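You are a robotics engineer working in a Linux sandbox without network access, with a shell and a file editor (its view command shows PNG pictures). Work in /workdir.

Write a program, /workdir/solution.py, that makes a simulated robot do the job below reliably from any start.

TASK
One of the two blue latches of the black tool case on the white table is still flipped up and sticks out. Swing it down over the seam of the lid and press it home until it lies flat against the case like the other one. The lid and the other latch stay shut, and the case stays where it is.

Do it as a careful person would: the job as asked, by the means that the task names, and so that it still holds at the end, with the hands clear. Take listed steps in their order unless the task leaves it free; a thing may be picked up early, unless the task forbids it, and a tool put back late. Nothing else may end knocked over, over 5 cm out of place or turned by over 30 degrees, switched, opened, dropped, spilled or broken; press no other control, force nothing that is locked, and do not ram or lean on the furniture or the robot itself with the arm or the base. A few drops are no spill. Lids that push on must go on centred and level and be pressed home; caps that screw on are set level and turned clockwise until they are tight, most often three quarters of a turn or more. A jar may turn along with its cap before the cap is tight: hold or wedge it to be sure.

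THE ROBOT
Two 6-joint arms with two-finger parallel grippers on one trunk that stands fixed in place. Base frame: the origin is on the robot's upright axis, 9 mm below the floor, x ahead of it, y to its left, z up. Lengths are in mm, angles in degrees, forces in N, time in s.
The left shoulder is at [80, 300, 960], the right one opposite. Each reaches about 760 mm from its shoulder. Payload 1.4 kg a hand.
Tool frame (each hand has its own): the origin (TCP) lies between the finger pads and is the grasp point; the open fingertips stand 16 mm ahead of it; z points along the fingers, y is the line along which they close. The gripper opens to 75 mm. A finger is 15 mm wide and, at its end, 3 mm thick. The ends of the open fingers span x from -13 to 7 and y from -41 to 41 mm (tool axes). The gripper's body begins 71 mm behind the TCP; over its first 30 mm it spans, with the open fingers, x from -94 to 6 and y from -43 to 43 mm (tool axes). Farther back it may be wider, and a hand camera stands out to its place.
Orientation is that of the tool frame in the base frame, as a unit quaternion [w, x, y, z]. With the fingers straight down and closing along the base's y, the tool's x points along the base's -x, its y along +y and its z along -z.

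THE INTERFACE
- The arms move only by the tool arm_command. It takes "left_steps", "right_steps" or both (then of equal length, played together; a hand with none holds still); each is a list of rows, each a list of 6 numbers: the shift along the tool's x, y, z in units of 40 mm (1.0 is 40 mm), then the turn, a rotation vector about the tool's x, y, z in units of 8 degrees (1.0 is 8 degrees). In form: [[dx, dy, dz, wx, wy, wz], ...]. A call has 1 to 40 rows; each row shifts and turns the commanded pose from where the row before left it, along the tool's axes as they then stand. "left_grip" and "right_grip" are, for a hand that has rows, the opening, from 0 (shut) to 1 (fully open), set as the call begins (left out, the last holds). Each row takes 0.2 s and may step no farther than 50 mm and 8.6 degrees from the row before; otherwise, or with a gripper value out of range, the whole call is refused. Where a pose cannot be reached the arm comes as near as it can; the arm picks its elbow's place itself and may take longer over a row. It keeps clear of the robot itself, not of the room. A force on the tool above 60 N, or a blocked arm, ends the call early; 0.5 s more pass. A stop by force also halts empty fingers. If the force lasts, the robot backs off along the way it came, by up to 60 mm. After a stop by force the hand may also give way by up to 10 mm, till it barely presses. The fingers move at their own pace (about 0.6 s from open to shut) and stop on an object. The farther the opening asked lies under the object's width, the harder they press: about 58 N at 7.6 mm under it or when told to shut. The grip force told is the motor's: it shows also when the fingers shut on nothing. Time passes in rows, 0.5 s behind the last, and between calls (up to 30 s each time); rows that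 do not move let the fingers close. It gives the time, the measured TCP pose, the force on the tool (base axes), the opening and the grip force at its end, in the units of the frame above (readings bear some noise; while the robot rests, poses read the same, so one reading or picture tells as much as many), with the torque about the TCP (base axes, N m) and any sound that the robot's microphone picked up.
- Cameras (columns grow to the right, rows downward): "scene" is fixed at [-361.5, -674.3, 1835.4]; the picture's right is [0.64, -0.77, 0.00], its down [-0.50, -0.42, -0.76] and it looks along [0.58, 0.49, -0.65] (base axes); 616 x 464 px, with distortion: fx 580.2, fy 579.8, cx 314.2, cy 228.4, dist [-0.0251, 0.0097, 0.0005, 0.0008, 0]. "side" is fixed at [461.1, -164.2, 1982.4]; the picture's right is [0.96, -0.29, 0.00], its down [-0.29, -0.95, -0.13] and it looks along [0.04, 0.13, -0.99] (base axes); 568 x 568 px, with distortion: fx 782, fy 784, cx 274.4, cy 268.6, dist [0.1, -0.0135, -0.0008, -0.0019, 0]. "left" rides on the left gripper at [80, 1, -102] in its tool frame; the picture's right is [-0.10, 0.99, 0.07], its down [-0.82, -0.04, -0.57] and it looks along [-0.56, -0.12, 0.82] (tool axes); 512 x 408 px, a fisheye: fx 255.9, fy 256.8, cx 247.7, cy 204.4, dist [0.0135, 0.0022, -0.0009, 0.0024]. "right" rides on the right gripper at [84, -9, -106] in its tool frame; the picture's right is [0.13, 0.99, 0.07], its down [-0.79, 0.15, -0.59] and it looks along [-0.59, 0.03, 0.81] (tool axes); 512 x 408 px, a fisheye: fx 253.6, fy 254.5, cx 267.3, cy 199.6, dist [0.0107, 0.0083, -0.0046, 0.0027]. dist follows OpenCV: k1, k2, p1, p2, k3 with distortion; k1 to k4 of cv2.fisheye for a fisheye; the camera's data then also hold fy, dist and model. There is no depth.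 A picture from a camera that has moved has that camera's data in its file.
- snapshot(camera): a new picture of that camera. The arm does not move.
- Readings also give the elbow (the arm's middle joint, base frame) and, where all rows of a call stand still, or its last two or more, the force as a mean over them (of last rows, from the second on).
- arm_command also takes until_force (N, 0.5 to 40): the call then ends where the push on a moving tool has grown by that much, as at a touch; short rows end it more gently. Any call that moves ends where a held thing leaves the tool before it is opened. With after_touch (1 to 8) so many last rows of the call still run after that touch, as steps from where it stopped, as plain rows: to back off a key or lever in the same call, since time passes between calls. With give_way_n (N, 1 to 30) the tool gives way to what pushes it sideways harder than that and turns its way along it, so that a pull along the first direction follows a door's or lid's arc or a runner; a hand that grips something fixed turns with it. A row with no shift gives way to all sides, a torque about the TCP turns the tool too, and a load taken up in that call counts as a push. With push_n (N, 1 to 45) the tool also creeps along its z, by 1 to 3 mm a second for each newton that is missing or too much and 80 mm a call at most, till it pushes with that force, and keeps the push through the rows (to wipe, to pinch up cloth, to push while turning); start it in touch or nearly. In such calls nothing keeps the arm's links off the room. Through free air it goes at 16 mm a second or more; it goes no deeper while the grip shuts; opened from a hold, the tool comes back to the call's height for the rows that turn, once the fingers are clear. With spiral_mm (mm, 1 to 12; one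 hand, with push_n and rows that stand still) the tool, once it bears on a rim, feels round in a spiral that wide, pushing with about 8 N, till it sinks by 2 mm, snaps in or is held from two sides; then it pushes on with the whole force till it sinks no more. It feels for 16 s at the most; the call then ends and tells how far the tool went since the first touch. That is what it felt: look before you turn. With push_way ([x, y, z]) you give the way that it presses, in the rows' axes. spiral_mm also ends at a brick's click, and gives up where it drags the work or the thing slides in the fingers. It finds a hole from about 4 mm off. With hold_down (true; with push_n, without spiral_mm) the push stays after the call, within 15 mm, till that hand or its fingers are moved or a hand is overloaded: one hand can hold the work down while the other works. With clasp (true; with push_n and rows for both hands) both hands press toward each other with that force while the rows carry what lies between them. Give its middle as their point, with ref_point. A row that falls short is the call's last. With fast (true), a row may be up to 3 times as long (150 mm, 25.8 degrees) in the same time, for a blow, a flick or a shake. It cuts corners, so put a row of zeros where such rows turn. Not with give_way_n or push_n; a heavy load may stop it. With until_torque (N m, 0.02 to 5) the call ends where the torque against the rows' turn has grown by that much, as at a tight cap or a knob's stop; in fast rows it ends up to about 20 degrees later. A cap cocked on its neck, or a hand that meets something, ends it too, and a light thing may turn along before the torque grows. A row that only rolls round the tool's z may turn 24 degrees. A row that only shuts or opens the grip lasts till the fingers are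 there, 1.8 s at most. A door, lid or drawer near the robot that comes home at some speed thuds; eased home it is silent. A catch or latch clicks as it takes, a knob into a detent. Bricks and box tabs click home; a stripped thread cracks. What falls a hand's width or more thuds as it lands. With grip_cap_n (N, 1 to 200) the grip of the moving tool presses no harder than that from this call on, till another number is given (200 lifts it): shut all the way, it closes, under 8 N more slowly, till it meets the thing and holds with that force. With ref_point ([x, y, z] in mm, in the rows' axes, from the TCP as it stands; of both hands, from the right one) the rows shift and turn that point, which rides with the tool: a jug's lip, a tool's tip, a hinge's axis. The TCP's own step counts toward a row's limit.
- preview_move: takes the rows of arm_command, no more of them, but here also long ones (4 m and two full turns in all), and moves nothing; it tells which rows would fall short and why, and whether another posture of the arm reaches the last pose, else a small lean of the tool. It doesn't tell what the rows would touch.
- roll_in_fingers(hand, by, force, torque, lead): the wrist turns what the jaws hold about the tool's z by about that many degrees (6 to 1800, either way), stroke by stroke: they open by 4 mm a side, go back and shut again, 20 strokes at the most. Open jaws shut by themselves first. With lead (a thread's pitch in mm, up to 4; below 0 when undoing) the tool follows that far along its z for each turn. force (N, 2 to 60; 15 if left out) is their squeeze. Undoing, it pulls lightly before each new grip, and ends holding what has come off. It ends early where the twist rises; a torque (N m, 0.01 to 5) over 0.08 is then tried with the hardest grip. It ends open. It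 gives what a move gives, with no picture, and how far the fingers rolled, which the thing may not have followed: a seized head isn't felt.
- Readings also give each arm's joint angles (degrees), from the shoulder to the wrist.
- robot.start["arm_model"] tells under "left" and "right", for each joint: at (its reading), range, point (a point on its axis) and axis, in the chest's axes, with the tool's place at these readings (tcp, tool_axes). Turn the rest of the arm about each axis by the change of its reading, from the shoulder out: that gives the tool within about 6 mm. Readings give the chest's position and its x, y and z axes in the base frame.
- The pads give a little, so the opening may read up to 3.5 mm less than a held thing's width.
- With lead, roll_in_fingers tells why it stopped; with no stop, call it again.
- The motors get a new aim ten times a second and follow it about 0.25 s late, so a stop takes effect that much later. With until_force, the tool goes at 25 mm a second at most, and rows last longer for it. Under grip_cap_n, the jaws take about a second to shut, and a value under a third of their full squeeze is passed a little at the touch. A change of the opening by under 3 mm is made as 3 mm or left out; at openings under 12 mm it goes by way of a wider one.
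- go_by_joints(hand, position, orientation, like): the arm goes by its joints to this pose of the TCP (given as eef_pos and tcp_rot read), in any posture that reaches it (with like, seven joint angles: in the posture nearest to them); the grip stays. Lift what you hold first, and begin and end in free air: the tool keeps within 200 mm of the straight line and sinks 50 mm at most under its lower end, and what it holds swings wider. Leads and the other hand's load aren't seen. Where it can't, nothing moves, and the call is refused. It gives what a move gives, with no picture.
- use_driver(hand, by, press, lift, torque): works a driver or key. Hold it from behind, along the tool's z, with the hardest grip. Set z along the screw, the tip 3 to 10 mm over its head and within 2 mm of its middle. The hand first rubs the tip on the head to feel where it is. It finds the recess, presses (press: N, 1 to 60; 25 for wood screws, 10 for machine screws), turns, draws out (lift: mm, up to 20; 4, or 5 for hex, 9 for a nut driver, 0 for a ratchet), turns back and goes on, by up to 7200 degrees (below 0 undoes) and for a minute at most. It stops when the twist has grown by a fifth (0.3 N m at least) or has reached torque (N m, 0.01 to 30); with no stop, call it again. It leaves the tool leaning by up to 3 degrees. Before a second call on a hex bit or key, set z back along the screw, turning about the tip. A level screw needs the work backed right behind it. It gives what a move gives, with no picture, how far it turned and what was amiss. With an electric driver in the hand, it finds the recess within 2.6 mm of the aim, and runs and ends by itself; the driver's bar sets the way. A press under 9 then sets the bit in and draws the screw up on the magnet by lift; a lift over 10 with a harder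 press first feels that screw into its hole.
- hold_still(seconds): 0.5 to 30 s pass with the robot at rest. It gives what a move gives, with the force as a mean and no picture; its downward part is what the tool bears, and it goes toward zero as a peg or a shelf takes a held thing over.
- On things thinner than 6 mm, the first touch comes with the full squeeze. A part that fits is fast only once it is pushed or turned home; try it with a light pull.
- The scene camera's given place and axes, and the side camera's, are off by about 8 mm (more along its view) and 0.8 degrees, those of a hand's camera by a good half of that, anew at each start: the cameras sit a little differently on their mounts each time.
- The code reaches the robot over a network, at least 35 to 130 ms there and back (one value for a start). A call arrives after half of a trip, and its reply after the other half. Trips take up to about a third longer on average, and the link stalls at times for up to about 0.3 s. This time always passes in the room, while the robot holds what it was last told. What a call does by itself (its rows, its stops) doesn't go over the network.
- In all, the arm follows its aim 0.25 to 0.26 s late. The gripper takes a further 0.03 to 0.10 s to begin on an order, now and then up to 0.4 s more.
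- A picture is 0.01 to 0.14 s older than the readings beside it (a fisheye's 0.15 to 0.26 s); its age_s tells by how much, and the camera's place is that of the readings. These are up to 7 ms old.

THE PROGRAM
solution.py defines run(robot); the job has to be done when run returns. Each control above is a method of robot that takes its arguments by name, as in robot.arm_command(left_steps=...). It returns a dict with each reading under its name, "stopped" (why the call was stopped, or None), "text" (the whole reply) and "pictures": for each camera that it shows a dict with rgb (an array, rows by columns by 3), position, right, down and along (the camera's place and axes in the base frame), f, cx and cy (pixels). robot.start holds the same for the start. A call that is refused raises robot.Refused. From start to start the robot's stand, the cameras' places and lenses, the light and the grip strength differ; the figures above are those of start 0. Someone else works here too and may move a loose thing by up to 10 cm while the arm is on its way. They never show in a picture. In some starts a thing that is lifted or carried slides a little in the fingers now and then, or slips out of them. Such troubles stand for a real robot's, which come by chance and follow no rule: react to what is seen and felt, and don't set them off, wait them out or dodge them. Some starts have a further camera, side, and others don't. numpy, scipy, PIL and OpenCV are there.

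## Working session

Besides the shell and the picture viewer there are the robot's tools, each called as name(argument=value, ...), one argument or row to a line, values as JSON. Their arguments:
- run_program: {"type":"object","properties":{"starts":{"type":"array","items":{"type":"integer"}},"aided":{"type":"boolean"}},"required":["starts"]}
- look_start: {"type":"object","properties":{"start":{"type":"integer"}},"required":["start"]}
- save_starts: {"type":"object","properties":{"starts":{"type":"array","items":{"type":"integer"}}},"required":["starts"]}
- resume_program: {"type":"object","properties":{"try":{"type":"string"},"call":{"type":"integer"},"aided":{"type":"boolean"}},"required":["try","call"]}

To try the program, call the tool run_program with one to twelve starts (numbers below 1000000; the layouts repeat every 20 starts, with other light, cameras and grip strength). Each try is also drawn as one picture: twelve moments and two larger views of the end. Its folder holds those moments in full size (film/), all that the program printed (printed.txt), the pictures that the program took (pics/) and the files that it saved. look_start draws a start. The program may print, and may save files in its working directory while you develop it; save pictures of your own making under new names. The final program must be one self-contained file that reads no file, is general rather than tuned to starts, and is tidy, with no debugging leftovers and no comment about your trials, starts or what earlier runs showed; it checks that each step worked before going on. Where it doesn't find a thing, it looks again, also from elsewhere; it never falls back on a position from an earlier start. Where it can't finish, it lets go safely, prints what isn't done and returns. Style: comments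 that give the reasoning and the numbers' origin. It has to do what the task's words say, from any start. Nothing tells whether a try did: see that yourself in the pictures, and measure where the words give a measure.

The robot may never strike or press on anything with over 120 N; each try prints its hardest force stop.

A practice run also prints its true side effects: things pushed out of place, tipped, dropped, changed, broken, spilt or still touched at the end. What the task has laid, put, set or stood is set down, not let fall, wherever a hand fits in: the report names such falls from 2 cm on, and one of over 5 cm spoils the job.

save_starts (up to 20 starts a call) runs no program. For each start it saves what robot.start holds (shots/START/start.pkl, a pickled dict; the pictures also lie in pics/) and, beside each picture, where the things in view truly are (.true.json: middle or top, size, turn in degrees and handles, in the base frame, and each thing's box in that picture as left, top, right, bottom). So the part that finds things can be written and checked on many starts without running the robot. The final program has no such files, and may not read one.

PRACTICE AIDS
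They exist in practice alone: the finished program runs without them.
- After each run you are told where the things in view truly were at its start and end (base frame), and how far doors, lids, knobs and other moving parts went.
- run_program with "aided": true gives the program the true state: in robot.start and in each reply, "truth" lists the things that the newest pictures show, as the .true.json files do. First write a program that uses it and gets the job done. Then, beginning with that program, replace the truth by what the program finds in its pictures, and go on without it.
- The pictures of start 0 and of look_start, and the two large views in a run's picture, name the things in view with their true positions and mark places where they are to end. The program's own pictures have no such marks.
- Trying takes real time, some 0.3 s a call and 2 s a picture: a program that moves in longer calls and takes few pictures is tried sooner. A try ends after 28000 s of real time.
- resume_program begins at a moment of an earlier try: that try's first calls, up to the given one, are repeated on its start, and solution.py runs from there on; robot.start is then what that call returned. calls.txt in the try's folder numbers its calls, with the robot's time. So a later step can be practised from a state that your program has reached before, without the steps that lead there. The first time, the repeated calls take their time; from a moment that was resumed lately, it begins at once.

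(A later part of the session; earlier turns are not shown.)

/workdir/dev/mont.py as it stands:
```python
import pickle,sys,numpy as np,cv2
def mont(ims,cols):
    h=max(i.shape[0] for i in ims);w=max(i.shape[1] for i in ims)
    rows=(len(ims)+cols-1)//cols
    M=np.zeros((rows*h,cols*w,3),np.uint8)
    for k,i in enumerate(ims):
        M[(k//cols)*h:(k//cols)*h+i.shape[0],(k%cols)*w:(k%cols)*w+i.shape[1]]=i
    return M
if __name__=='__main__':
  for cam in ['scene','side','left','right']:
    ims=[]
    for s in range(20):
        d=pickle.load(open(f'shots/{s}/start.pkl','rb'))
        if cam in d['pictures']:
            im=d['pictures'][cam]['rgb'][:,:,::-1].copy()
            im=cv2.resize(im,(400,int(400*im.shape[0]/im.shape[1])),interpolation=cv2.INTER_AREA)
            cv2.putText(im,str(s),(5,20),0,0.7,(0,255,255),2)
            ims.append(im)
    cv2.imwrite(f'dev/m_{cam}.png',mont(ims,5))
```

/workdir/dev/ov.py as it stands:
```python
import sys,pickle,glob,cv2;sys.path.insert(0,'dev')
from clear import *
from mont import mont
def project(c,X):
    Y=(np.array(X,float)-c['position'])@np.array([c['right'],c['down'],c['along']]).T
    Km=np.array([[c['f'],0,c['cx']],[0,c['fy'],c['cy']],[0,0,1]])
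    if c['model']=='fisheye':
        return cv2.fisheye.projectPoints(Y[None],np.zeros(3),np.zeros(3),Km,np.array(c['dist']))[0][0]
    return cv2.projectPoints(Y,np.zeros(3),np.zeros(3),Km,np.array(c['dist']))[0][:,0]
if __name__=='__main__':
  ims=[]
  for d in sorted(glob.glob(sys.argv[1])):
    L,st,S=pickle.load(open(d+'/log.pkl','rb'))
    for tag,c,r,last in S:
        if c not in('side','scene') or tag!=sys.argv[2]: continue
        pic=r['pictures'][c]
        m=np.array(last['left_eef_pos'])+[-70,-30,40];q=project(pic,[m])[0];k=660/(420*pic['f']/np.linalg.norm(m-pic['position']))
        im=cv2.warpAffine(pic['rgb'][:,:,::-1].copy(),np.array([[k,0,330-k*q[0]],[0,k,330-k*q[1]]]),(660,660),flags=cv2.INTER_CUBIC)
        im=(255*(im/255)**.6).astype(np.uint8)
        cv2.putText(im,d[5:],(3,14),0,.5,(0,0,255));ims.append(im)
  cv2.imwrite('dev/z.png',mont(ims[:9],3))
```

```bash
cd /workdir && cat dev/core.py
```

```text
"""Shut the open latch of the tool case.

The case stands loose and slides under less force than the catch needs, so the
job takes both hands: the holder grips the carrying handle, and the presser
swings the latch down with shut fingers and presses it until it clicks.

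A hand truly lies up to 2 cm from where it is read. So each hand finds the latch
with its own camera, which shares that error, and goes by its own estimate.

Lengths are in mm, angles in degrees, forces in N. The case frame has its origin
midway between the two latch hinges, x into the case, y to the left and z up.
"""
import itertools
from dataclasses import dataclass, replace

import cv2
import numpy as np
from scipy.optimize import least_squares
from scipy.spatial.transform import Rotation

SIDE = {"left": 1, "right": -1}
OTHER = {"left": "right", "right": "left"}

# The make of the case, measured in pictures of it.
HINGE_Y = 120.0
BAR_X, BAR_Z = -26.0, -45.0  # axis of the 12 mm handle bar, 30 mm over the table
# A latch is a plate and a lip: opposite corners of each, in the axes of latch_axes.
LATCH_BOXES = np.array([[[-1, -24, 0], [48.5, 24, 5]], [[45, -24, 0], [48.5, 24, 13.5]]])
LATCH_MIDDLE = (27, 0, 5)
LATCH_RADIUS = 32.0  # half the diagonal, a little foreshortened

# Places and attitudes (yaw, pitch, roll) are those for an open left latch and are
# mirrored for the right one. The fingers dip enough to keep the grippers off the
# table and no more, for reach; yaw and roll keep the two hand cameras 30 mm apart.
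HOLD_ATTITUDE = (20, 34, 101)  # closes square to the bar
PRESS_ATTITUDE = (-28, 30, -54)
SWING_ATTITUDE = (-36, 30, -54)  # wider while one camera passes the other
# Push and pull twist the case by their distance, so they are set close together.
GRIP_Y = 40.0  # the bar is straight up to 48
PRESS_INSET = 9.0  # from the middle of the latch toward the handle
BAR_OPENING = 0.48  # 36 mm: the lower finger just clears the table
FINGERTIP = np.array([-3.0, 0, 16])  # of the shut fingers, in tool axes
TCP = np.zeros(3)

# Left hand's (position, attitude) in the base frame for a view of the table. The
# fingers point over the work, or they would hide it.
LOOKOUTS = [((430, 150, 1110), (-10, 40, 0)),
            ((380, 150, 1160), (-25, 40, 0)),
            ((420, 380, 1110), (10, 40, 0))]
CLEAR_Z = 1020.0  # over table and case, and still in reach with the fingers down

# Joint stiffness in N m/rad from shoulder to wrist, fitted to the sag under load.
STIFFNESS = np.array([80, 80, 80, 80, 10, 10, 10.0])
MAX_STRAIN = 25.0  # a joint some 28 degrees off its aim stops the call as blocked
PUSHES = (5, 8, 11, 14, 17, 20, 23, 26, 30, 34, 38)
ATTEMPTS = 4


class Setback(Exception):
    """A step did not work; the message says how."""


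def turn(axis, degrees):
    return Rotation.from_euler(axis, degrees, degrees=True).as_matrix()


def unit(v):
    return v / np.linalg.norm(v, axis=-1, keepdims=True)


def attitude(side, yaw, pitch, roll):
    """Tool axes for fingers that head along yaw and dip by pitch; side -1 mirrors."""
    return (turn("z", side * yaw) @ turn("y", pitch - 90) @ np.diag([-1.0, 1, -1])
            @ turn("z", side * roll))


def latch_axes(angle):
    """Columns: hinge to lip, along the hinge, out of the face; angle 0 is shut."""
    s, c = np.sin(np.radians(angle)), np.cos(np.radians(angle))
    return np.array([[-s, 0, -c], [0, 1, 0], [-c, 0, s]])


def on_latch(angle, point, side=1):
    """A point of a latch, in the case frame."""
    return latch_axes(angle) @ point + [0, side * HINGE_Y, 0]


@dataclass
class Case:
    """The case as one hand's camera places it in the base frame."""
    origin: np.ndarray
    yaw: float
    latch: str  # the one to be shut
    angle: float  # how far that one stands out
    tilt: tuple = (0.0, 0.0)  # the hand's true lean off its reading, about x and y
    misfit: float = 0.0  # pixels

    def point(self, xyz):
        return self.origin + turn("z", self.yaw) @ xyz

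    def latch_angle(self, name):
        return self.angle if name == self.latch else 0.0

    def latch_middle(self, name):
        return self.point(on_latch(self.latch_angle(name), LATCH_MIDDLE, SIDE[name]))

    def pose(self, xyz, angles, tool_point=TCP):
        """The hand pose that puts tool_point at xyz, mirrored for the right latch."""
        side = SIDE[self.latch]
        axes = turn("xy", self.tilt).T @ turn("z", self.yaw) @ attitude(side, *angles)
        return self.point(np.multiply(xyz, [1, side, 1])) - axes @ tool_point, axes


# ---------------------------------------------------------------- seeing

def pixel_rays(picture, pixels):
    """Unit rays through the pixels, in base axes."""
    lens = np.array([[picture["f"], 0, picture["cx"]],
                     [0, picture.get("fy", picture["f"]), picture["cy"]], [0, 0, 1]])
    model = cv2.fisheye if picture.get("model") == "fisheye" else cv2
    dist = np.array(picture.get("dist", np.zeros(4)), float)
    xy = model.undistortPoints(pixels[:, None].astype(float), lens, dist)[:, 0]
    axes = np.array([picture["right"], picture["down"], picture["along"]])
    return unit(np.c_[xy, np.ones(len(xy))] @ axes)


def blue_outlines(picture):
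    """For each strongly blue patch, the rays along its edge."""
    red, green, blue = cv2.split(cv2.GaussianBlur(picture["rgb"].astype(np.float32), (0, 0), 0.7))
    excess = blue - red
    # The latches are far more saturated than a blue floor or a colour cast.
    core = (excess > 35) & (excess > 0.5 * blue) & (blue - green > 0.15 * excess)
    core = cv2.morphologyEx(core.astype(np.uint8), cv2.MORPH_OPEN, np.ones((3, 3), np.uint8))
    # The edge is put at half the blueness found next to it, whatever the light.
    share = np.maximum(cv2.blur(core.astype(np.float32), (7, 7)), 1e-3)
    level = cv2.blur(excess * core, (7, 7)) / share
    mask = cv2.dilate(core, np.ones((5, 5), np.uint8)) & (excess > 0.5 * level)
    outlines = []
    for contour in cv2.findContours(mask, cv2.RETR_EXTERNAL, cv2.CHAIN_APPROX_NONE)[0]:
        edge = contour[:, 0]
        edge = edge[((edge > 1) & (edge < np.array(mask.shape[::-1]) - 2)).all(axis=1)]
        if cv2.contourArea(contour) > 80 and len(edge) > 30:
            outlines.append(pixel_rays(picture, edge[::max(1, len(edge) // 80)]))
    return outlines


def box_gaps(eye, rays, low, high):
    """Angle in radians by which each ray misses a box; below 0 where it hits.

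    A line and a box can only be parted along the line crossed with a box edge.
    """
    offset, half = eye - (low + high) / 2, (high - low) / 2
    i, j = [1, 2, 0], [2, 0, 1]
    a, b = rays[:, i], rays[:, j]
    gaps = abs(offset[i] * b - offset[j] * a) - half[i] * abs(b) - half[j] * abs(a)
    return (gaps / np.hypot(a, b)).max(axis=1) / np.linalg.norm(offset)


class View:
    """A picture from a hand's camera, and the case's model fitted to it."""

    BLEED = 0.5  # pixels by which blur spreads the blue past the true edge
    MAX_MISFIT = 1.0  # pixels; a latch in plain view fits to about 0.4

    def __init__(self, picture, tcp):
        self.eye = np.array(picture["position"], float)
        self.focal = picture["f"]
        self.tcp = tcp
        self.outlines = blue_outlines(picture)

    def gaps(self, case, name, rays):
        """Pixels by which the rays lie outside the outline of the model's latch."""
        lean = turn("xy", case.tilt)
        eye = self.tcp + lean @ (self.eye - self.tcp) - case.point([0, SIDE[name] * HINGE_Y, 0])
        axes = turn("z", case.yaw) @ latch_axes(case.latch_angle(name))
        gaps = [box_gaps(eye @ axes, rays @ lean.T @ axes, *box) for box in LATCH_BOXES]
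        return self.focal * np.min(gaps, axis=0) - self.BLEED

    def fit(self, guess, seen, spread):
        """Fit the model to the outlines in seen, which are keyed by latch.

        spread tells how far the guess's yaw, latch angle and tilt may be off.
        """
        shifts = []
        for name, rays in seen.items():  # begin on the lines of sight
            sight, middle = unit(rays.mean(axis=0)), guess.latch_middle(name) - self.eye
            shifts.append(sight * (sight @ middle) - middle)
        first = np.r_[guess.origin + np.mean(shifts, axis=0), guess.yaw, guess.angle, guess.tilt]
        scale = np.r_[100, 100, 100, spread, spread[-1]]

        def model(x):
            v = first + scale * x
            return Case(v[:3], v[3], guess.latch, v[4], tuple(v[5:]))

        def residuals(x, slack):  # Cauchy's loss, as part of a latch may be hidden
            gaps = np.concatenate([self.gaps(model(x), *item) for item in seen.items()])
            return np.r_[0.5 * np.sign(gaps) * np.sqrt(np.log1p((gaps / slack) ** 2)), x]

        x = np.zeros(7)
        for slack in (10, 3, 1):
            x = least_squares(residuals, x, args=(slack,), ftol=1e-4, max_nfev=30).x
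        case = model(x)
        case.misfit = max(np.percentile(abs(self.gaps(case, *item)), 75) for item in seen.items())
        return case

    def search(self, latches):
        """Every way in which two blue patches make a case that faces the robot."""
        places = []
        for rays in self.outlines:  # a rough distance follows from the size
            sight = unit(rays.mean(axis=0))
            size = np.linalg.norm(rays - sight, axis=1).max()
            places.append((self.eye + sight * LATCH_RADIUS / size, rays))
        fits = []
        for (left, left_rays), (right, right_rays) in itertools.permutations(places, 2):
            dx, dy, dz = left - right
            if dy < abs(dx) * 0.7 or abs(dz) > 100 or abs(np.hypot(dx, dy) - 2 * HINGE_Y) > 80:
                continue
            for latch, angle in itertools.product(latches, (90, 50, 5)):
                guess = Case((left + right) / 2, np.degrees(np.arctan2(-dx, dy)), latch, angle)
                fits.append(self.fit(guess, {"left": left_rays, "right": right_rays}, (15, 20, 3)))
        return [case for case in fits if case.misfit < self.MAX_MISFIT]

    def refit(self, guess, spread, within):
        """The case by its open latch alone, which has to lie near the guess."""
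        expected = guess.latch_middle(guess.latch)
        fits = [self.fit(guess, {guess.latch: rays}, spread) for rays in self.outlines
                if unit(rays.mean(axis=0)) @ unit(expected - self.eye) > np.cos(np.radians(25))]
        fits = [case for case in fits if case.misfit < self.MAX_MISFIT
                and np.linalg.norm(case.latch_middle(case.latch) - expected) < within]
        if not fits:
            raise Setback("the latch is not where it was last seen")
        return min(fits, key=lambda case: case.misfit)


# ---------------------------------------------------------------- moving

def angle_between(a, b):
    return np.degrees(Rotation.from_matrix(a.T @ b).magnitude())


class Arm:
    """One arm's readings and its aim, the commanded pose that the rows shift."""

    def __init__(self, name, start):
        self.name = name
        self.model = start["arm_model"][name]
        self.read(start)
        self.aim = self.pose

    def read(self, reply):
        w, x, y, z = reply[self.name + "_tcp_rot"]
        self.pose = (np.array(reply[self.name + "_eef_pos"], float),
                     Rotation.from_quat([x, y, z, w]).as_matrix())
        self.joints = np.array(reply[self.name + "_joint angles"], float)
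        self.width = reply[self.name + "_width"]

    def point(self, tool_point=TCP):
        return self.pose[0] + self.pose[1] @ tool_point

    def rows_to(self, pose, count):
        """Move the aim straight to the pose and give the rows that do so."""
        position, axes = self.aim
        shift = (pose[0] - position) / count
        spin = Rotation.from_matrix(axes.T @ pose[1]).as_rotvec() / count
        self.aim = pose
        return [np.r_[shift @ axes @ Rotation.from_rotvec(spin * i).as_matrix() / 40,
                      np.degrees(spin) / 8].tolist() for i in range(count)]

    def chain(self, joints):
        """TCP, tool axes and each joint's point and axis, from the upright chest."""
        model, rotation, shift, points, axes = self.model, np.eye(3), np.zeros(3), [], []
        for now, at, point, axis in zip(joints, model["at"], model["point"], model["axis"]):
            points.append(rotation @ point + shift)
            axes.append(rotation @ axis)
            step = Rotation.from_rotvec(np.radians(now - at) * np.array(axis))
            rotation = rotation @ step.as_matrix()
            shift = points[-1] - rotation @ point
        return (rotation @ model["tcp"] + shift, rotation @ np.transpose(model["tool_axes"]),
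                np.array(points), np.array(axes))

    def straining(self, pose, tool_point, force, down, twist=0.0):
        """The aim at which a hand held at pose exerts a force and an upright twist.

        The joints are springs, the wrist's much the softest: a plain push past the
        contact would fold the wrist and skid. So each joint is aimed off by just its
        own share of the load. The downward force yields if that strains one too far.
        """
        tcp, tool, points, axes = self.chain(self.joints)
        levers = np.cross(axes, tcp + tool @ tool_point - points) / 1000
        for weight in np.linspace(down, 0, 11):
            strain = np.degrees((levers @ (force - [0, 0, weight]) + axes[:, 2] * twist) / STIFFNESS)
            if abs(strain).max() <= MAX_STRAIN:
                break
        strain *= MAX_STRAIN / max(abs(strain).max(), MAX_STRAIN)
        aim_tcp, aim_tool = self.chain(self.joints + strain)[:2]
        return pose[0] + aim_tcp - tcp, aim_tool @ tool.T @ pose[1]


class Hands:
    """Both arms, moved together."""

    def __init__(self, robot):
        self.robot = robot
        self.arms = {name: Arm(name, robot.start) for name in SIDE}
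        self.clicked = False

    def listen(self, reply):
        self.clicked |= "click" in str(reply.get("heard"))
        return reply

    def view(self, name):
        picture = self.listen(self.robot.snapshot(camera=name))["pictures"][name]
        return View(picture, self.arms[name].point())

    def move(self, *stages, step=30.0, grips=None, rest=0):
        """Go through stages of {hand: pose} at step mm a row; true if nothing cut it short."""
        rows = {name: [] for name in stages[0]}
        for stage in stages:
            count = 1
            for name, pose in stage.items():
                aim = self.arms[name].aim
                # A degree swings the wrist, 240 mm behind the TCP, by about 4 mm.
                way = max(np.linalg.norm(pose[0] - aim[0]), 4 * angle_between(aim[1], pose[1]))
                count = max(count, int(np.ceil(way / step)))
            for name, pose in stage.items():
                rows[name] += self.arms[name].rows_to(pose, count)
        rows = {name + "_steps": steps + [[0.0] * 6] * rest for name, steps in rows.items()}
        grips = {name + "_grip": opening for name, opening in (grips or {}).items()}
        for i in range(0, max(map(len, rows.values())), 40):
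            part = {key: steps[i:i + 40] for key, steps in rows.items()}
            reply = self.listen(self.robot.arm_command(**part, **grips))
            cut_short = False
            for name, arm in self.arms.items():
                arm.read(reply)
                if reply["stopped"] or name + " hand out of reach" in reply["text"]:
                    arm.aim, cut_short = arm.pose, True  # the robot has dropped its aim
            if cut_short:
                return False
        return True

    def go(self, *stages, **options):
        if not self.move(*stages, **options):
            raise Setback("an arm was stopped or could not reach")


# ---------------------------------------------------------------- the job

def rise(hands):
    """Straight up first: a hand may hang lower than the table, just off its edge."""
    poses = {}
    for name, arm in hands.arms.items():
        (x, y, z), axes = arm.pose
        poses[name] = (np.array([x - 10, y, max(z, CLEAR_Z)]), axes)
    hands.go(poses, grips={"left": 0, "right": 0})


def find_case(hands, latches):
    """Look with both hands, from one place after another, until one sees both latches."""
    for position, angles in LOOKOUTS:
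        hands.go({name: (np.multiply(position, [1.0, side, 1]), attitude(side, *angles))
                  for name, side in SIDE.items()}, rest=1)
        fits = [case for name in SIDE for case in hands.view(name).search(latches)]
        if fits:
            return min(fits, key=lambda case: case.misfit)
    raise Setback("the case was not found")


class Attempt:
    """One go at the latch, from the first approach to the hands' retreat."""

    def __init__(self, hands, case):
        self.hands = hands
        self.presser, self.holder = case.latch, OTHER[case.latch]
        self.seen = {name: replace(case, tilt=(0.0, 0.0)) for name in SIDE}

    def tip_at(self, xyz, angles=SWING_ATTITUDE):
        return {self.presser: self.seen[self.presser].pose(xyz, angles, FINGERTIP)}

    def before_bar(self, back, up, aside=0.0):
        """The holder drawn back along its fingers from the grip on the bar."""
        position, axes = self.seen[self.holder].pose([BAR_X, GRIP_Y + aside, BAR_Z + up], HOLD_ATTITUDE)
        return {self.holder: (position - back * axes[:, 2], axes)}

    def stand_off(self):
        """Both hands 100 mm clear of the case, which is twice a first estimate's error."""
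        return {**self.tip_at([-150, HINGE_Y + 70, 100]), **self.before_bar(160, 40, 25)}

    def look(self, name, spread, within):
        self.seen[name] = self.hands.view(name).refit(self.seen[name], spread, within)

    def approach(self):
        self.hands.go(self.stand_off(), grips={self.presser: 0, self.holder: BAR_OPENING}, rest=1)
        for name in SIDE:
            self.look(name, (6, 2, 3), within=70)

    def grip_handle(self):
        hands, arm = self.hands, self.hands.arms[self.holder]
        hands.go(self.before_bar(90, 20, 25), step=20, rest=1)
        self.look(self.holder, (2, 1, 1.5), within=25)
        hands.go(self.before_bar(40, 6), step=12, rest=1)
        self.look(self.holder, (0.7, 0.5, 0.5), within=15)
        # The hand trails its aim by much the same all along a straight way.
        position, axes = self.before_bar(0, 2)[self.holder]
        hands.go({self.holder: (position + arm.aim[0] - arm.pose[0], axes)}, step=8)
        hands.go({self.holder: arm.pose}, grips={self.holder: 0}, rest=5)
        if not 8 < arm.width < 19:
            raise Setback("the fingers missed the handle")

    def swing_latch(self):
        """Lead the latch round its hinge with the fingertip, down to its catch."""
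        self.hands.go(self.tip_at([-75, HINGE_Y + 15, 50]), step=20, rest=1)
        self.look(self.presser, (2, 1, 1.5), within=25)
        case = self.seen[self.presser]
        # The tip rides 30 to 37 mm from the hinge: well out, yet short of the lip at 45.
        path = [self.tip_at(on_latch(case.angle, [30, -PRESS_INSET, 35]))]
        for share in np.linspace(0, 1, 5):
            angles = np.add(SWING_ATTITUDE, share * np.subtract(PRESS_ATTITUDE, SWING_ATTITUDE))
            point = on_latch(case.angle * (1 - share), [30 + 7 * share, -PRESS_INSET, 7])
            path.append(self.tip_at(point, angles))
        self.hands.go(*path, step=6)

    def tip_in_case(self):
        case = self.seen[self.presser]
        tip = self.hands.arms[self.presser].point(FINGERTIP)
        return (tip - case.origin) @ turn("z", case.yaw) * [1, SIDE[case.latch], 1]

    def press_home(self):
        """Push harder step by step, against the holder's pull, until the catch clicks."""
        hands = self.hands
        presser, holder = hands.arms[self.presser], hands.arms[self.holder]
        inward = turn("z", np.mean([case.yaw for case in self.seen.values()]))[:, 0]
        at_ease = {self.holder: holder.pose}
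        try:
            for push in PUSHES:
                x, _, z = self.tip_in_case()
                at_ease.update(self.tip_at([x, HINGE_Y - PRESS_INSET, z], PRESS_ATTITUDE))
                twist = SIDE[self.presser] * min(0.025 * push, 0.6)
                hands.go({self.presser: presser.straining(at_ease[self.presser], FINGERTIP,
                                                          push * inward, min(push, 28)),
                          self.holder: holder.straining(at_ease[self.holder], TCP,
                                                        (3 - push) * inward, 0.5 * push, twist)},
                         step=9)
                if hands.clicked:
                    return
            raise Setback("the catch did not click")
        finally:
            hands.move(at_ease, step=18)

    def retreat(self):
        """Open, draw both hands back along their fingers, then stand off."""
        hands = self.hands
        hands.move({self.holder: hands.arms[self.holder].aim}, grips={self.holder: BAR_OPENING}, rest=3)
        hands.move({name: (arm.aim[0] - 60 * arm.aim[1][:, 2], arm.aim[1])
                    for name, arm in hands.arms.items()}, step=12)
        hands.move(self.stand_off())

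    def carry_out(self):
        self.approach()
        try:
            self.grip_handle()
            self.swing_latch()
            self.press_home()
        finally:
            self.retreat()


def run(robot):
    hands = Hands(robot)
    latches = list(SIDE)
    rise(hands)
    for _ in range(ATTEMPTS):
        try:
            case = find_case(hands, latches)
            latches = [case.latch]
            if hands.clicked and case.angle < 6:
                print("Done: the latch clicked home and lies flat.")
                return
            Attempt(hands, case).carry_out()
        except (Setback, robot.Refused) as trouble:
            print("Setback:", trouble)
    print("Not done: the latch is not shut for sure.")
```

```bash
cd /workdir && cat dev/wrap.py && cat dev/exp3.py && cat dev/show3.py && ls runs | tail -40
```

```text
# ======== development wrapper
import pickle,time
np.set_printoptions(precision=1,suppress=True,linewidth=220)
_run=run
VERB=globals().get('VERB',1)
class Spy:
    def __init__(s,robot):
        s.robot=robot;s.start=robot.start;s.Refused=robot.Refused;s.r=robot.start;s.S=[];s.L=[];s.T0=s.T();s.att=None
    def T(s):
        t=[t for t in s.r.get('truth',[]) if 'left' in t['name']]
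        return t[0] if t else None
    def tr(s):
        t=s.T()
        if not t: return ''
        s.T0=s.T0 or t
        y=lambda t:np.degrees(np.arctan2(-t['axis'][0],t['axis'][1]))
        return np.r_[t['now'],np.subtract(t['pivot'],s.T0['pivot'])[:2],y(t)-y(s.T0)]
    def arm_command(s,**k):
        import inspect
        s.r=r=s.robot.arm_command(**k);s.L.append(r)
        s.where=[f.function for f in inspect.stack(0) if f.function not in('arm_command','move','go','_move')][0]
        e=[l for l in r['text'].split('\n') if not l.startswith(('left_','right_','chest','time','left joints','right joints','stops so','heard: click'))]
        if e: print('  !!',s.where,e)
        return r
    def snapshot(s,camera):
        r=s.robot.snapshot(camera=camera);s.S.append((s.where,camera,r,s.r));return r
def run(robot):
    spy=Spy(robot)
    def desc(c):
        t=spy.T()
        return '%s %s yaw %.1f ang %.1f tilt %s mis %.2f'%(c.latch,c.point([0,120,0])-(t['pivot'] if t else 0),c.yaw,c.angle,np.array(c.tilt),c.misfit)
    l0=Attempt.look
    def look(s,name,*a,**k):
        spy.att=s;old=s.seen[name];l0(s,name,*a,**k)
        if VERB: print(' look',name,desc(s.seen[name]),'moved %.1f'%np.linalg.norm(old.latch_middle(old.latch)-s.seen[name].latch_middle(old.latch)))
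    Attempt.look=look
    m0=Hands.move
    rec=[]
    def _move(h,*a,**k):
        ok=m0(h,*a,**k);A=spy.att
        if A and (spy.where in('press_home',) or k.get('rest')==5 or k.get('step')==6):
            c=A.seen[A.holder];b=h.arms[A.holder]
            line=' '.join(map(str,(' ',spy.where,'tip',A.tip_in_case(),np.array(spy.r[A.presser+'_ft_force']),'hold',(b.point()-c.origin)@turn('z',c.yaw),np.array(spy.r[A.holder+'_ft_force']),b.width,spy.tr(),spy.r.get('heard',''))))
            rec.append(line)
            if VERB or spy.r.get('heard') or k.get('step')==6: print(line,len(rec)-2)
            if k.get('step')==6 or spy.r.get('heard'): spy.snapshot('left');spy.snapshot('right')
        return ok
    Hands.move=_move
    global find_case
    f0=find_case
    def find_case(*a):
        c=f0(*a);print('found',desc(c));return c
    try: _run(spy)
    finally:
        pickle.dump((spy.L,robot.start,spy.S),open('log.pkl','wb'))
        Attempt.look=l0;Hands.move=m0;find_case=f0

def inspect(A,tag):
    for k,(xyz,at) in enumerate([((-105,6,59),(29,36,108)),((-94,6,71),(32,42,112))]):
        A.hands.move({A.holder:A.seen[A.holder].pose(xyz,at)},grips={A.holder:1},rest=1)
        A.hands.robot.where='insp%d'%k
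        f=A.hands.view(A.holder).search(['left'])
        print(tag,k,A.hands.robot.tr(),A.hands.arms[A.holder].joints,[np.r_[c.angle,c.misfit] for c in f])
def run(robot):
    hands = Hands(robot)
    rise(hands)
    A=Attempt(hands,find_case(hands,list(SIDE)))
    A.approach();A.grip_handle();A.swing_latch()
    A.hands.go(A.tip_at([-4,111,-37],PRESS_ATTITUDE),step=3)
    A.retreat();inspect(A,'ajar')
    A=Attempt(hands,find_case(hands,['left']));A.carry_out();inspect(A,'shut')
VERB=0
import sys,pickle,cv2,glob,numpy as np
sys.path.insert(0,'dev')
from mont import mont
from ov import project,Rot
ims=[]
for d in sorted(sum([glob.glob(p) for p in sys.argv[1].split(',')],[])):
  L,st,S=pickle.load(open(d+'/log.pkl','rb'));done=set()
  for tag,c,r,last in S:
    if tag not in sys.argv[2].split(',') or c not in sys.argv[3] or (tag,c) in done: continue
    done.add((tag,c))
    pic=r['pictures'][c];R=Rot.from_quat(last['left_tcp_rot'],scalar_first=True).as_matrix()
    Q=project(pic,np.array(last['left_eef_pos'])+np.array([[-3,0,16],[7,0,16]])@R.T);q=Q[0];k=3
    im=cv2.warpAffine(pic['rgb'][:,:,::-1].copy(),np.array([[k,0,240-k*q[0]],[0,k,180-k*q[1]]]),(480,420),flags=cv2.INTER_CUBIC)
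    im=(255*(im/255)**.6).astype(np.uint8)
    if c=='left':
        for p in Q: cv2.circle(im,tuple(int(v) for v in (p-q)*k+[240,180]),3,(0,0,255),-1)
    cv2.putText(im,d[5:]+' '+tag+' '+c,(5,20),0,.6,(0,255,255),2);ims.append(im)
cv2.imwrite('dev/z.png',mont(ims,4))
005_start7
006_start1
006_start12
006_start13
006_start2
006_start3
006_start5
006_start8
006_start9
007_start13
007_start2
007_start3
007_start9
010_start0
010_start12
010_start13
010_start2
010_start3
011_start1
011_start13
011_start2
011_start22
011_start8
011_start9
012_start12
012_start2
012_start3
012_start9
013_start20
013_start21
013_start23
013_start24
013_start25
013_start26
013_start27
013_start28
013_start29
013_start30
013_start31
013_start32
```

```bash
cd /workdir && for s in 24 26 27 29 32 25; do echo == $s; cat runs/013_start$s/printed.txt | head -40; done; python3 dev/show3.py 'runs/013_start2[4679],runs/013_start2[13]' swing_latch left,right
```

```text
== 24
found left [ -8.4   3.1 -18. ] yaw -3.9 ang 81.0 tilt [-0.7 -1.9] mis 0.44
  swing_latch tip [ -9.7 110.9 -34.3] [-4.2  2.2 -0.7] hold [-26.8  42.2 -38.3] [1.8 0.4 0.3] 12.9 [19.3  0.   0.   0. ]  0
ajar 0 [17.8  0.   0.   0. ] [ 16.2   9.6   0.  111.1   6.   81.3 100.6] [array([20.8,  0.5]), array([19. ,  0.4]), array([17.2,  0.4])]
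ajar 1 [17.8  0.   0.   0. ] [ 15.3  14.    0.   98.3  20.3  79.  100.4] [array([16.8,  0.5]), array([15.1,  0.6])]
found left [-13.6   3.7 -12.5] yaw -3.0 ang 16.7 tilt [-1.3 -1.9] mis 0.49
  swing_latch tip [ -7.3 111.8 -30.1] [-1.9  1.4  1.5] hold [-25.8  42.5 -39.4] [2.3 1.3 0.2] 13.9 [17.8  0.   0.   0. ]  2
  press_home tip [ 11.8 142.4 -81.8] [-28.7   8.3  22.8] hold [-48.   45.7 -48.9] [14.7 -0.9  9.7] 13.9 [ -0.  -11.    0.   -2.3] click 9
shut 0 [ 0.  -5.  -3.  -2.9] [ 17.2   7.8   0.  111.7   8.1  83.1 101.9] [array([0.1, 0.5]), array([-1.1,  0.5])]
shut 1 [ 0.  -5.  -3.  -2.9] [ 16.1  12.3   0.   99.1  21.6  80.8 101.9] [array([0.1, 0.7]), array([-0.4,  0.7])]
== 26
found left [ 15.7 -13.8  -4.6] yaw -8.0 ang 79.9 tilt [ 1.1 -0.4] mis 0.50
  swing_latch tip [ -9.9 110.8 -33.2] [-5.5  2.6 -0.2] hold [-25.9  41.9 -39.7] [-0.5  1.  -0.1] 13.8 [21.  0.  0.  0.]  0
ajar 0 [15.6  0.   0.   0. ] [ 19.1   8.2   0.  110.1   9.2  86.3 106.7] [array([20.5,  0.6]), array([16.9,  0.6]), array([14.6,  0.5])]
ajar 1 [15.6  0.   0.   0. ] [ 17.6  12.9   0.   97.6  22.4  83.3 106.7] [array([16.7,  0.5]), array([15.8,  0.5]), array([14.8,  0.5])]
found left [-24.8  -6.6  20.7] yaw -2.6 ang 19.4 tilt [1.5 1.4] mis 0.55
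  swing_latch tip [ -8.9 111.3 -28.6] [-0.3  0.4  1.4] hold [-24.3  42.2 -39.9] [1.3 0.4 0.4] 13.8 [15.6  0.   0.   0. ]  2
  press_home tip [ -7.8 142.5 -96.4] [-36.5   7.8  28.7] hold [-58.4  49.7 -45.9] [21.7  1.3  2.1] 14.0 [ -0. -15.   1.  -7.] click 12
shut 0 [-0.   1.   4.  -6.3] [ 19.    7.6   0.  111.8   6.3  86.5 106.2] [array([1.9, 0.5]), array([1.1, 0.4])]
shut 1 [-0.   1.   4.  -6.3] [ 17.5  11.4   0.   99.9  19.9  83.5 106.1] [array([0.3, 0.4])]
== 27
found left [-16.1  -9.7  -2.9] yaw -1.4 ang 80.1 tilt [-1.  -0.1] mis 0.39
  swing_latch tip [ -9.8 113.3 -35.8] [-1.9  0.5 -0.9] hold [-24.1  41.4 -40. ] [0.  0.8 0.3] 13.6 [19.1  0.   0.   0. ]  0
ajar 0 [17.9  0.   0.   0. ] [ 19.3   4.5   0.  113.    9.3  81.7 103.3] [array([23.8,  0.5]), array([20.5,  0.4]), array([16.6,  0.4])]
ajar 1 [17.9  0.   0.   0. ] [ 17.9   9.    0.  100.6  22.7  79.  103.1] [array([18.2,  0.5]), array([16.8,  0.4])]
found left [-22.2  -8.5   1.7] yaw -0.6 ang 19.2 tilt [-1.9  0.2] mis 0.38
  swing_latch tip [ -5.9 111.3 -33.1] [-4.9  3.5  0.9] hold [-25.5  41.7 -38.9] [ 0.5  0.  -0.4] 13.6 [17.9 -1.   0.   0. ]  2
  press_home tip [ -1.5 138.4 -83.9] [-21.8   7.5  21.1] hold [-37.9  46.9 -45.2] [10.3 -0.8  7.8] 13.6 [-0. -9.  2.  0.] click 7
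shut 0 [-0. -7.  1.  0.] [ 19.9   3.2   0.  113.3   9.8  83.5 103.7] [array([-0.5,  0.4])]
shut 1 [-0. -7.  1.  0.] [ 18.6   7.6   0.  101.7  22.4  80.7 103.9] [array([-0.2,  0.4]), array([-0.7,  0.4])]
== 29
found left [-14.8 -10.8   8.9] yaw -9.8 ang 78.6 tilt [-3.7 -0.2] mis 0.49
  swing_latch tip [ -8.6 113.7 -34.5] [-7.3  4.2 -0.3] hold [-25.   40.2 -41.4] [-1.8  0.2  0.5] 13.8 [24.4  0.   0.   0. ]  0
ajar 0 [19.5  0.   0.   0. ] [ 15.8   6.6   0.  110.4   7.   81.7 105.9] [array([22.2,  0.5]), array([20.4,  0.5]), array([18.7,  0.5])]
ajar 1 [19.5  0.   0.   0. ] [ 14.7  11.    0.   98.4  20.2  79.4 106.1] [array([20.9,  0.4]), array([19.6,  0.4]), array([18.2,  0.4])]
found left [-22.7  -8.5  14.9] yaw -8.6 ang 14.9 tilt [-4.4 -0.1] mis 0.48
Traceback (most recent call last):
  File "solution.py", line 552, in run
    try: _run(spy)
         ~~~~^^^^^
  File "solution.py", line 496, in run
    A=Attempt(hands,find_case(hands,['left']));A.carry_out();inspect(A,'shut')
                                               ~~~~~~~~~~~^^
  File "solution.py", line 460, in carry_out
    self.grip_handle()
    ~~~~~~~~~~~~~~~~^^
  File "solution.py", line 407, in grip_handle
    raise Setback("the fingers missed the handle")
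<run_path>.Setback: the fingers missed the handle
== 32
found left [15.2 14.6 19.6] yaw 0.7 ang 76.0 tilt [ 3.  -0.7] mis 0.49
  swing_latch tip [-15.  108.8 -35.5] [0.2 1.  0.4] hold [-28.1  43.1 -39. ] [ 0.6 -0.1  0.4] 13.8 [ 4.9  8.   4.  -1.1]  0
ajar 0 [ 5.   8.   4.  -1.1] [ 16.   11.9   0.  102.3  11.1  82.3 100.9] [array([3. , 0.5]), array([2.2, 0.5])]
ajar 1 [ 5.   8.   4.  -1.1] [ 15.1  17.    0.   88.7  25.9  80.4 101.1] [array([3.5, 0.4]), array([2.9, 0.4])]
found left [ 5.8 14.4 13.6] yaw 0.1 ang 12.0 tilt [2.5 1.5] mis 0.44
  swing_latch tip [-10.2 110.9 -33.3] [ 2.1 -2.   1.5] hold [-30.   43.  -42.1] [-0.9  1.   0.2] 13.0 [ 4.9 14.   6.  -1.8]  2
  press_home tip [ -3.8 124.1 -45. ] [-15.5   0.3  21.1] hold [-38.6  52.4 -51.7] [19.6  2.3  6. ] 13.0 [-0.  14.   6.  -1.8] click 8
shut 0 [-0.  14.   4.  -2.9] [ 15.2  14.5   0.  100.7   8.4  81.2  99.1] []
shut 1 [-0.  14.   4.  -2.9] [14.3 19.8  0.  86.6 24.1 79.4 99.3] []
== 25
found left [-10.9   3.4  -5.1] yaw 6.6 ang 80.1 tilt [1.4 0.7] mis 0.47
  swing_latch tip [-10.6 110.3 -32.3] [-4.2  1.9  1.6] hold [-23.4  42.7 -36.6] [ 0.4  1.5 -0.1] 17.7 [4.9 0.  0.  0. ]  0
ajar 0 [ 5. -1.  0.  0.] [ 17.3  13.6   0.  103.4  10.3  74.9  95.8] [array([4.3, 0.4]), array([3.3, 0.3])]
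ajar 1 [ 5. -1.  0.  0.] [16.8 18.5  0.  89.9 25.  73.7 95.7] [array([4.6, 0.5]), array([3.8, 0.4])]
found left [-14.1   3.1  -8.5] yaw 6.3 ang 7.2 tilt [1.4 1.9] mis 0.39
  swing_latch tip [ -9.5 110.1 -32.5] [0.3 0.7 0.8] hold [-23.   40.2 -36.9] [-0.3 -0.4 -0.4] 16.8 [ 4.9 -1.   0.   0. ]  2
  press_home tip [ -3.1 120.  -43.6] [-15.9  -1.4  17. ] hold [-27.9  45.3 -43.5] [12.8  2.9  6.7] 16.6 [-0.  0.  0.  0.] click 7
shut 0 [-0. -1. -1.  0.] [ 17.8  13.8   0.  103.8   8.2  76.   95.6] [array([-0.2,  0.4]), array([-1. ,  0.4])]
shut 1 [-0. -1. -1.  0.] [17.2 18.6  0.  90.2 23.7 74.5 95.6] [array([0.2, 0.4]), array([-0.3,  0.4])]
```

View /workdir/dev/z.png

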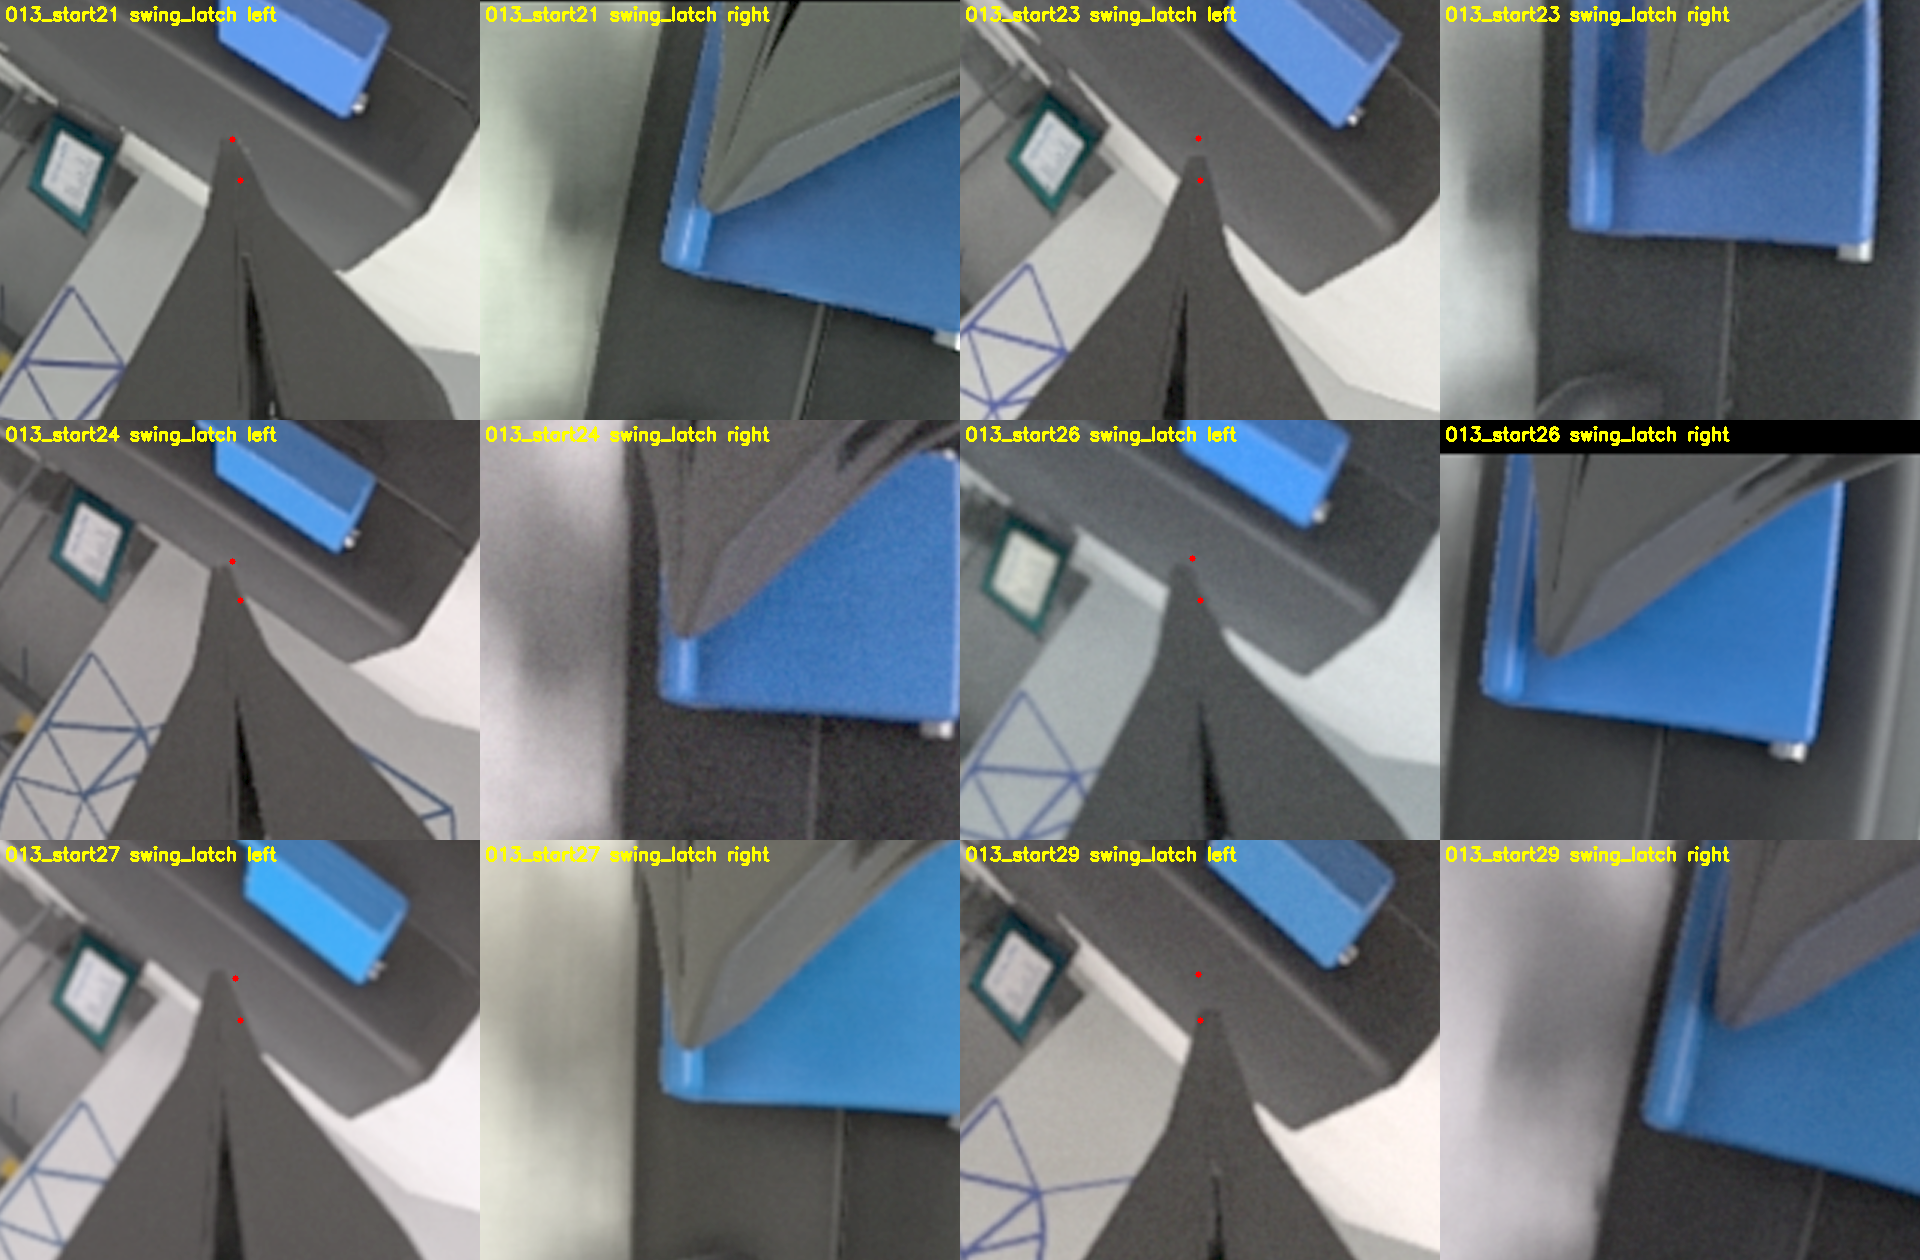

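```bash
cd /workdir && cat > dev/show4.py <<'E'
import sys,pickle,cv2,glob,numpy as np
sys.path.insert(0,'dev')
from mont import mont
ims=[]
for d in sorted(glob.glob(sys.argv[1])):
  L,st,S=pickle.load(open(d+'/log.pkl','rb'))
  for p in [st['pictures']['left'],st['pictures']['right']]+[r['pictures'][c] for tag,c,r,last in S[:2]]:
    ims.append(p['rgb'][:,:,::-1].copy())
cv2.imwrite('dev/z.png',mont(ims,4))
E
python3 dev/show4.py 'runs/013_start2[4679]'; ls shots | head -3; ls shots/0 shots/0/pics
```

```text
0
1
10
shots/0:
pics
start.pkl

shots/0/pics:
000_left.json
000_left.png
000_left.true.json
000_right.json
000_right.png
000_right.true.json
000_scene.json
000_scene.png
000_scene.true.json
000_side.json
000_side.png
000_side.true.json
```

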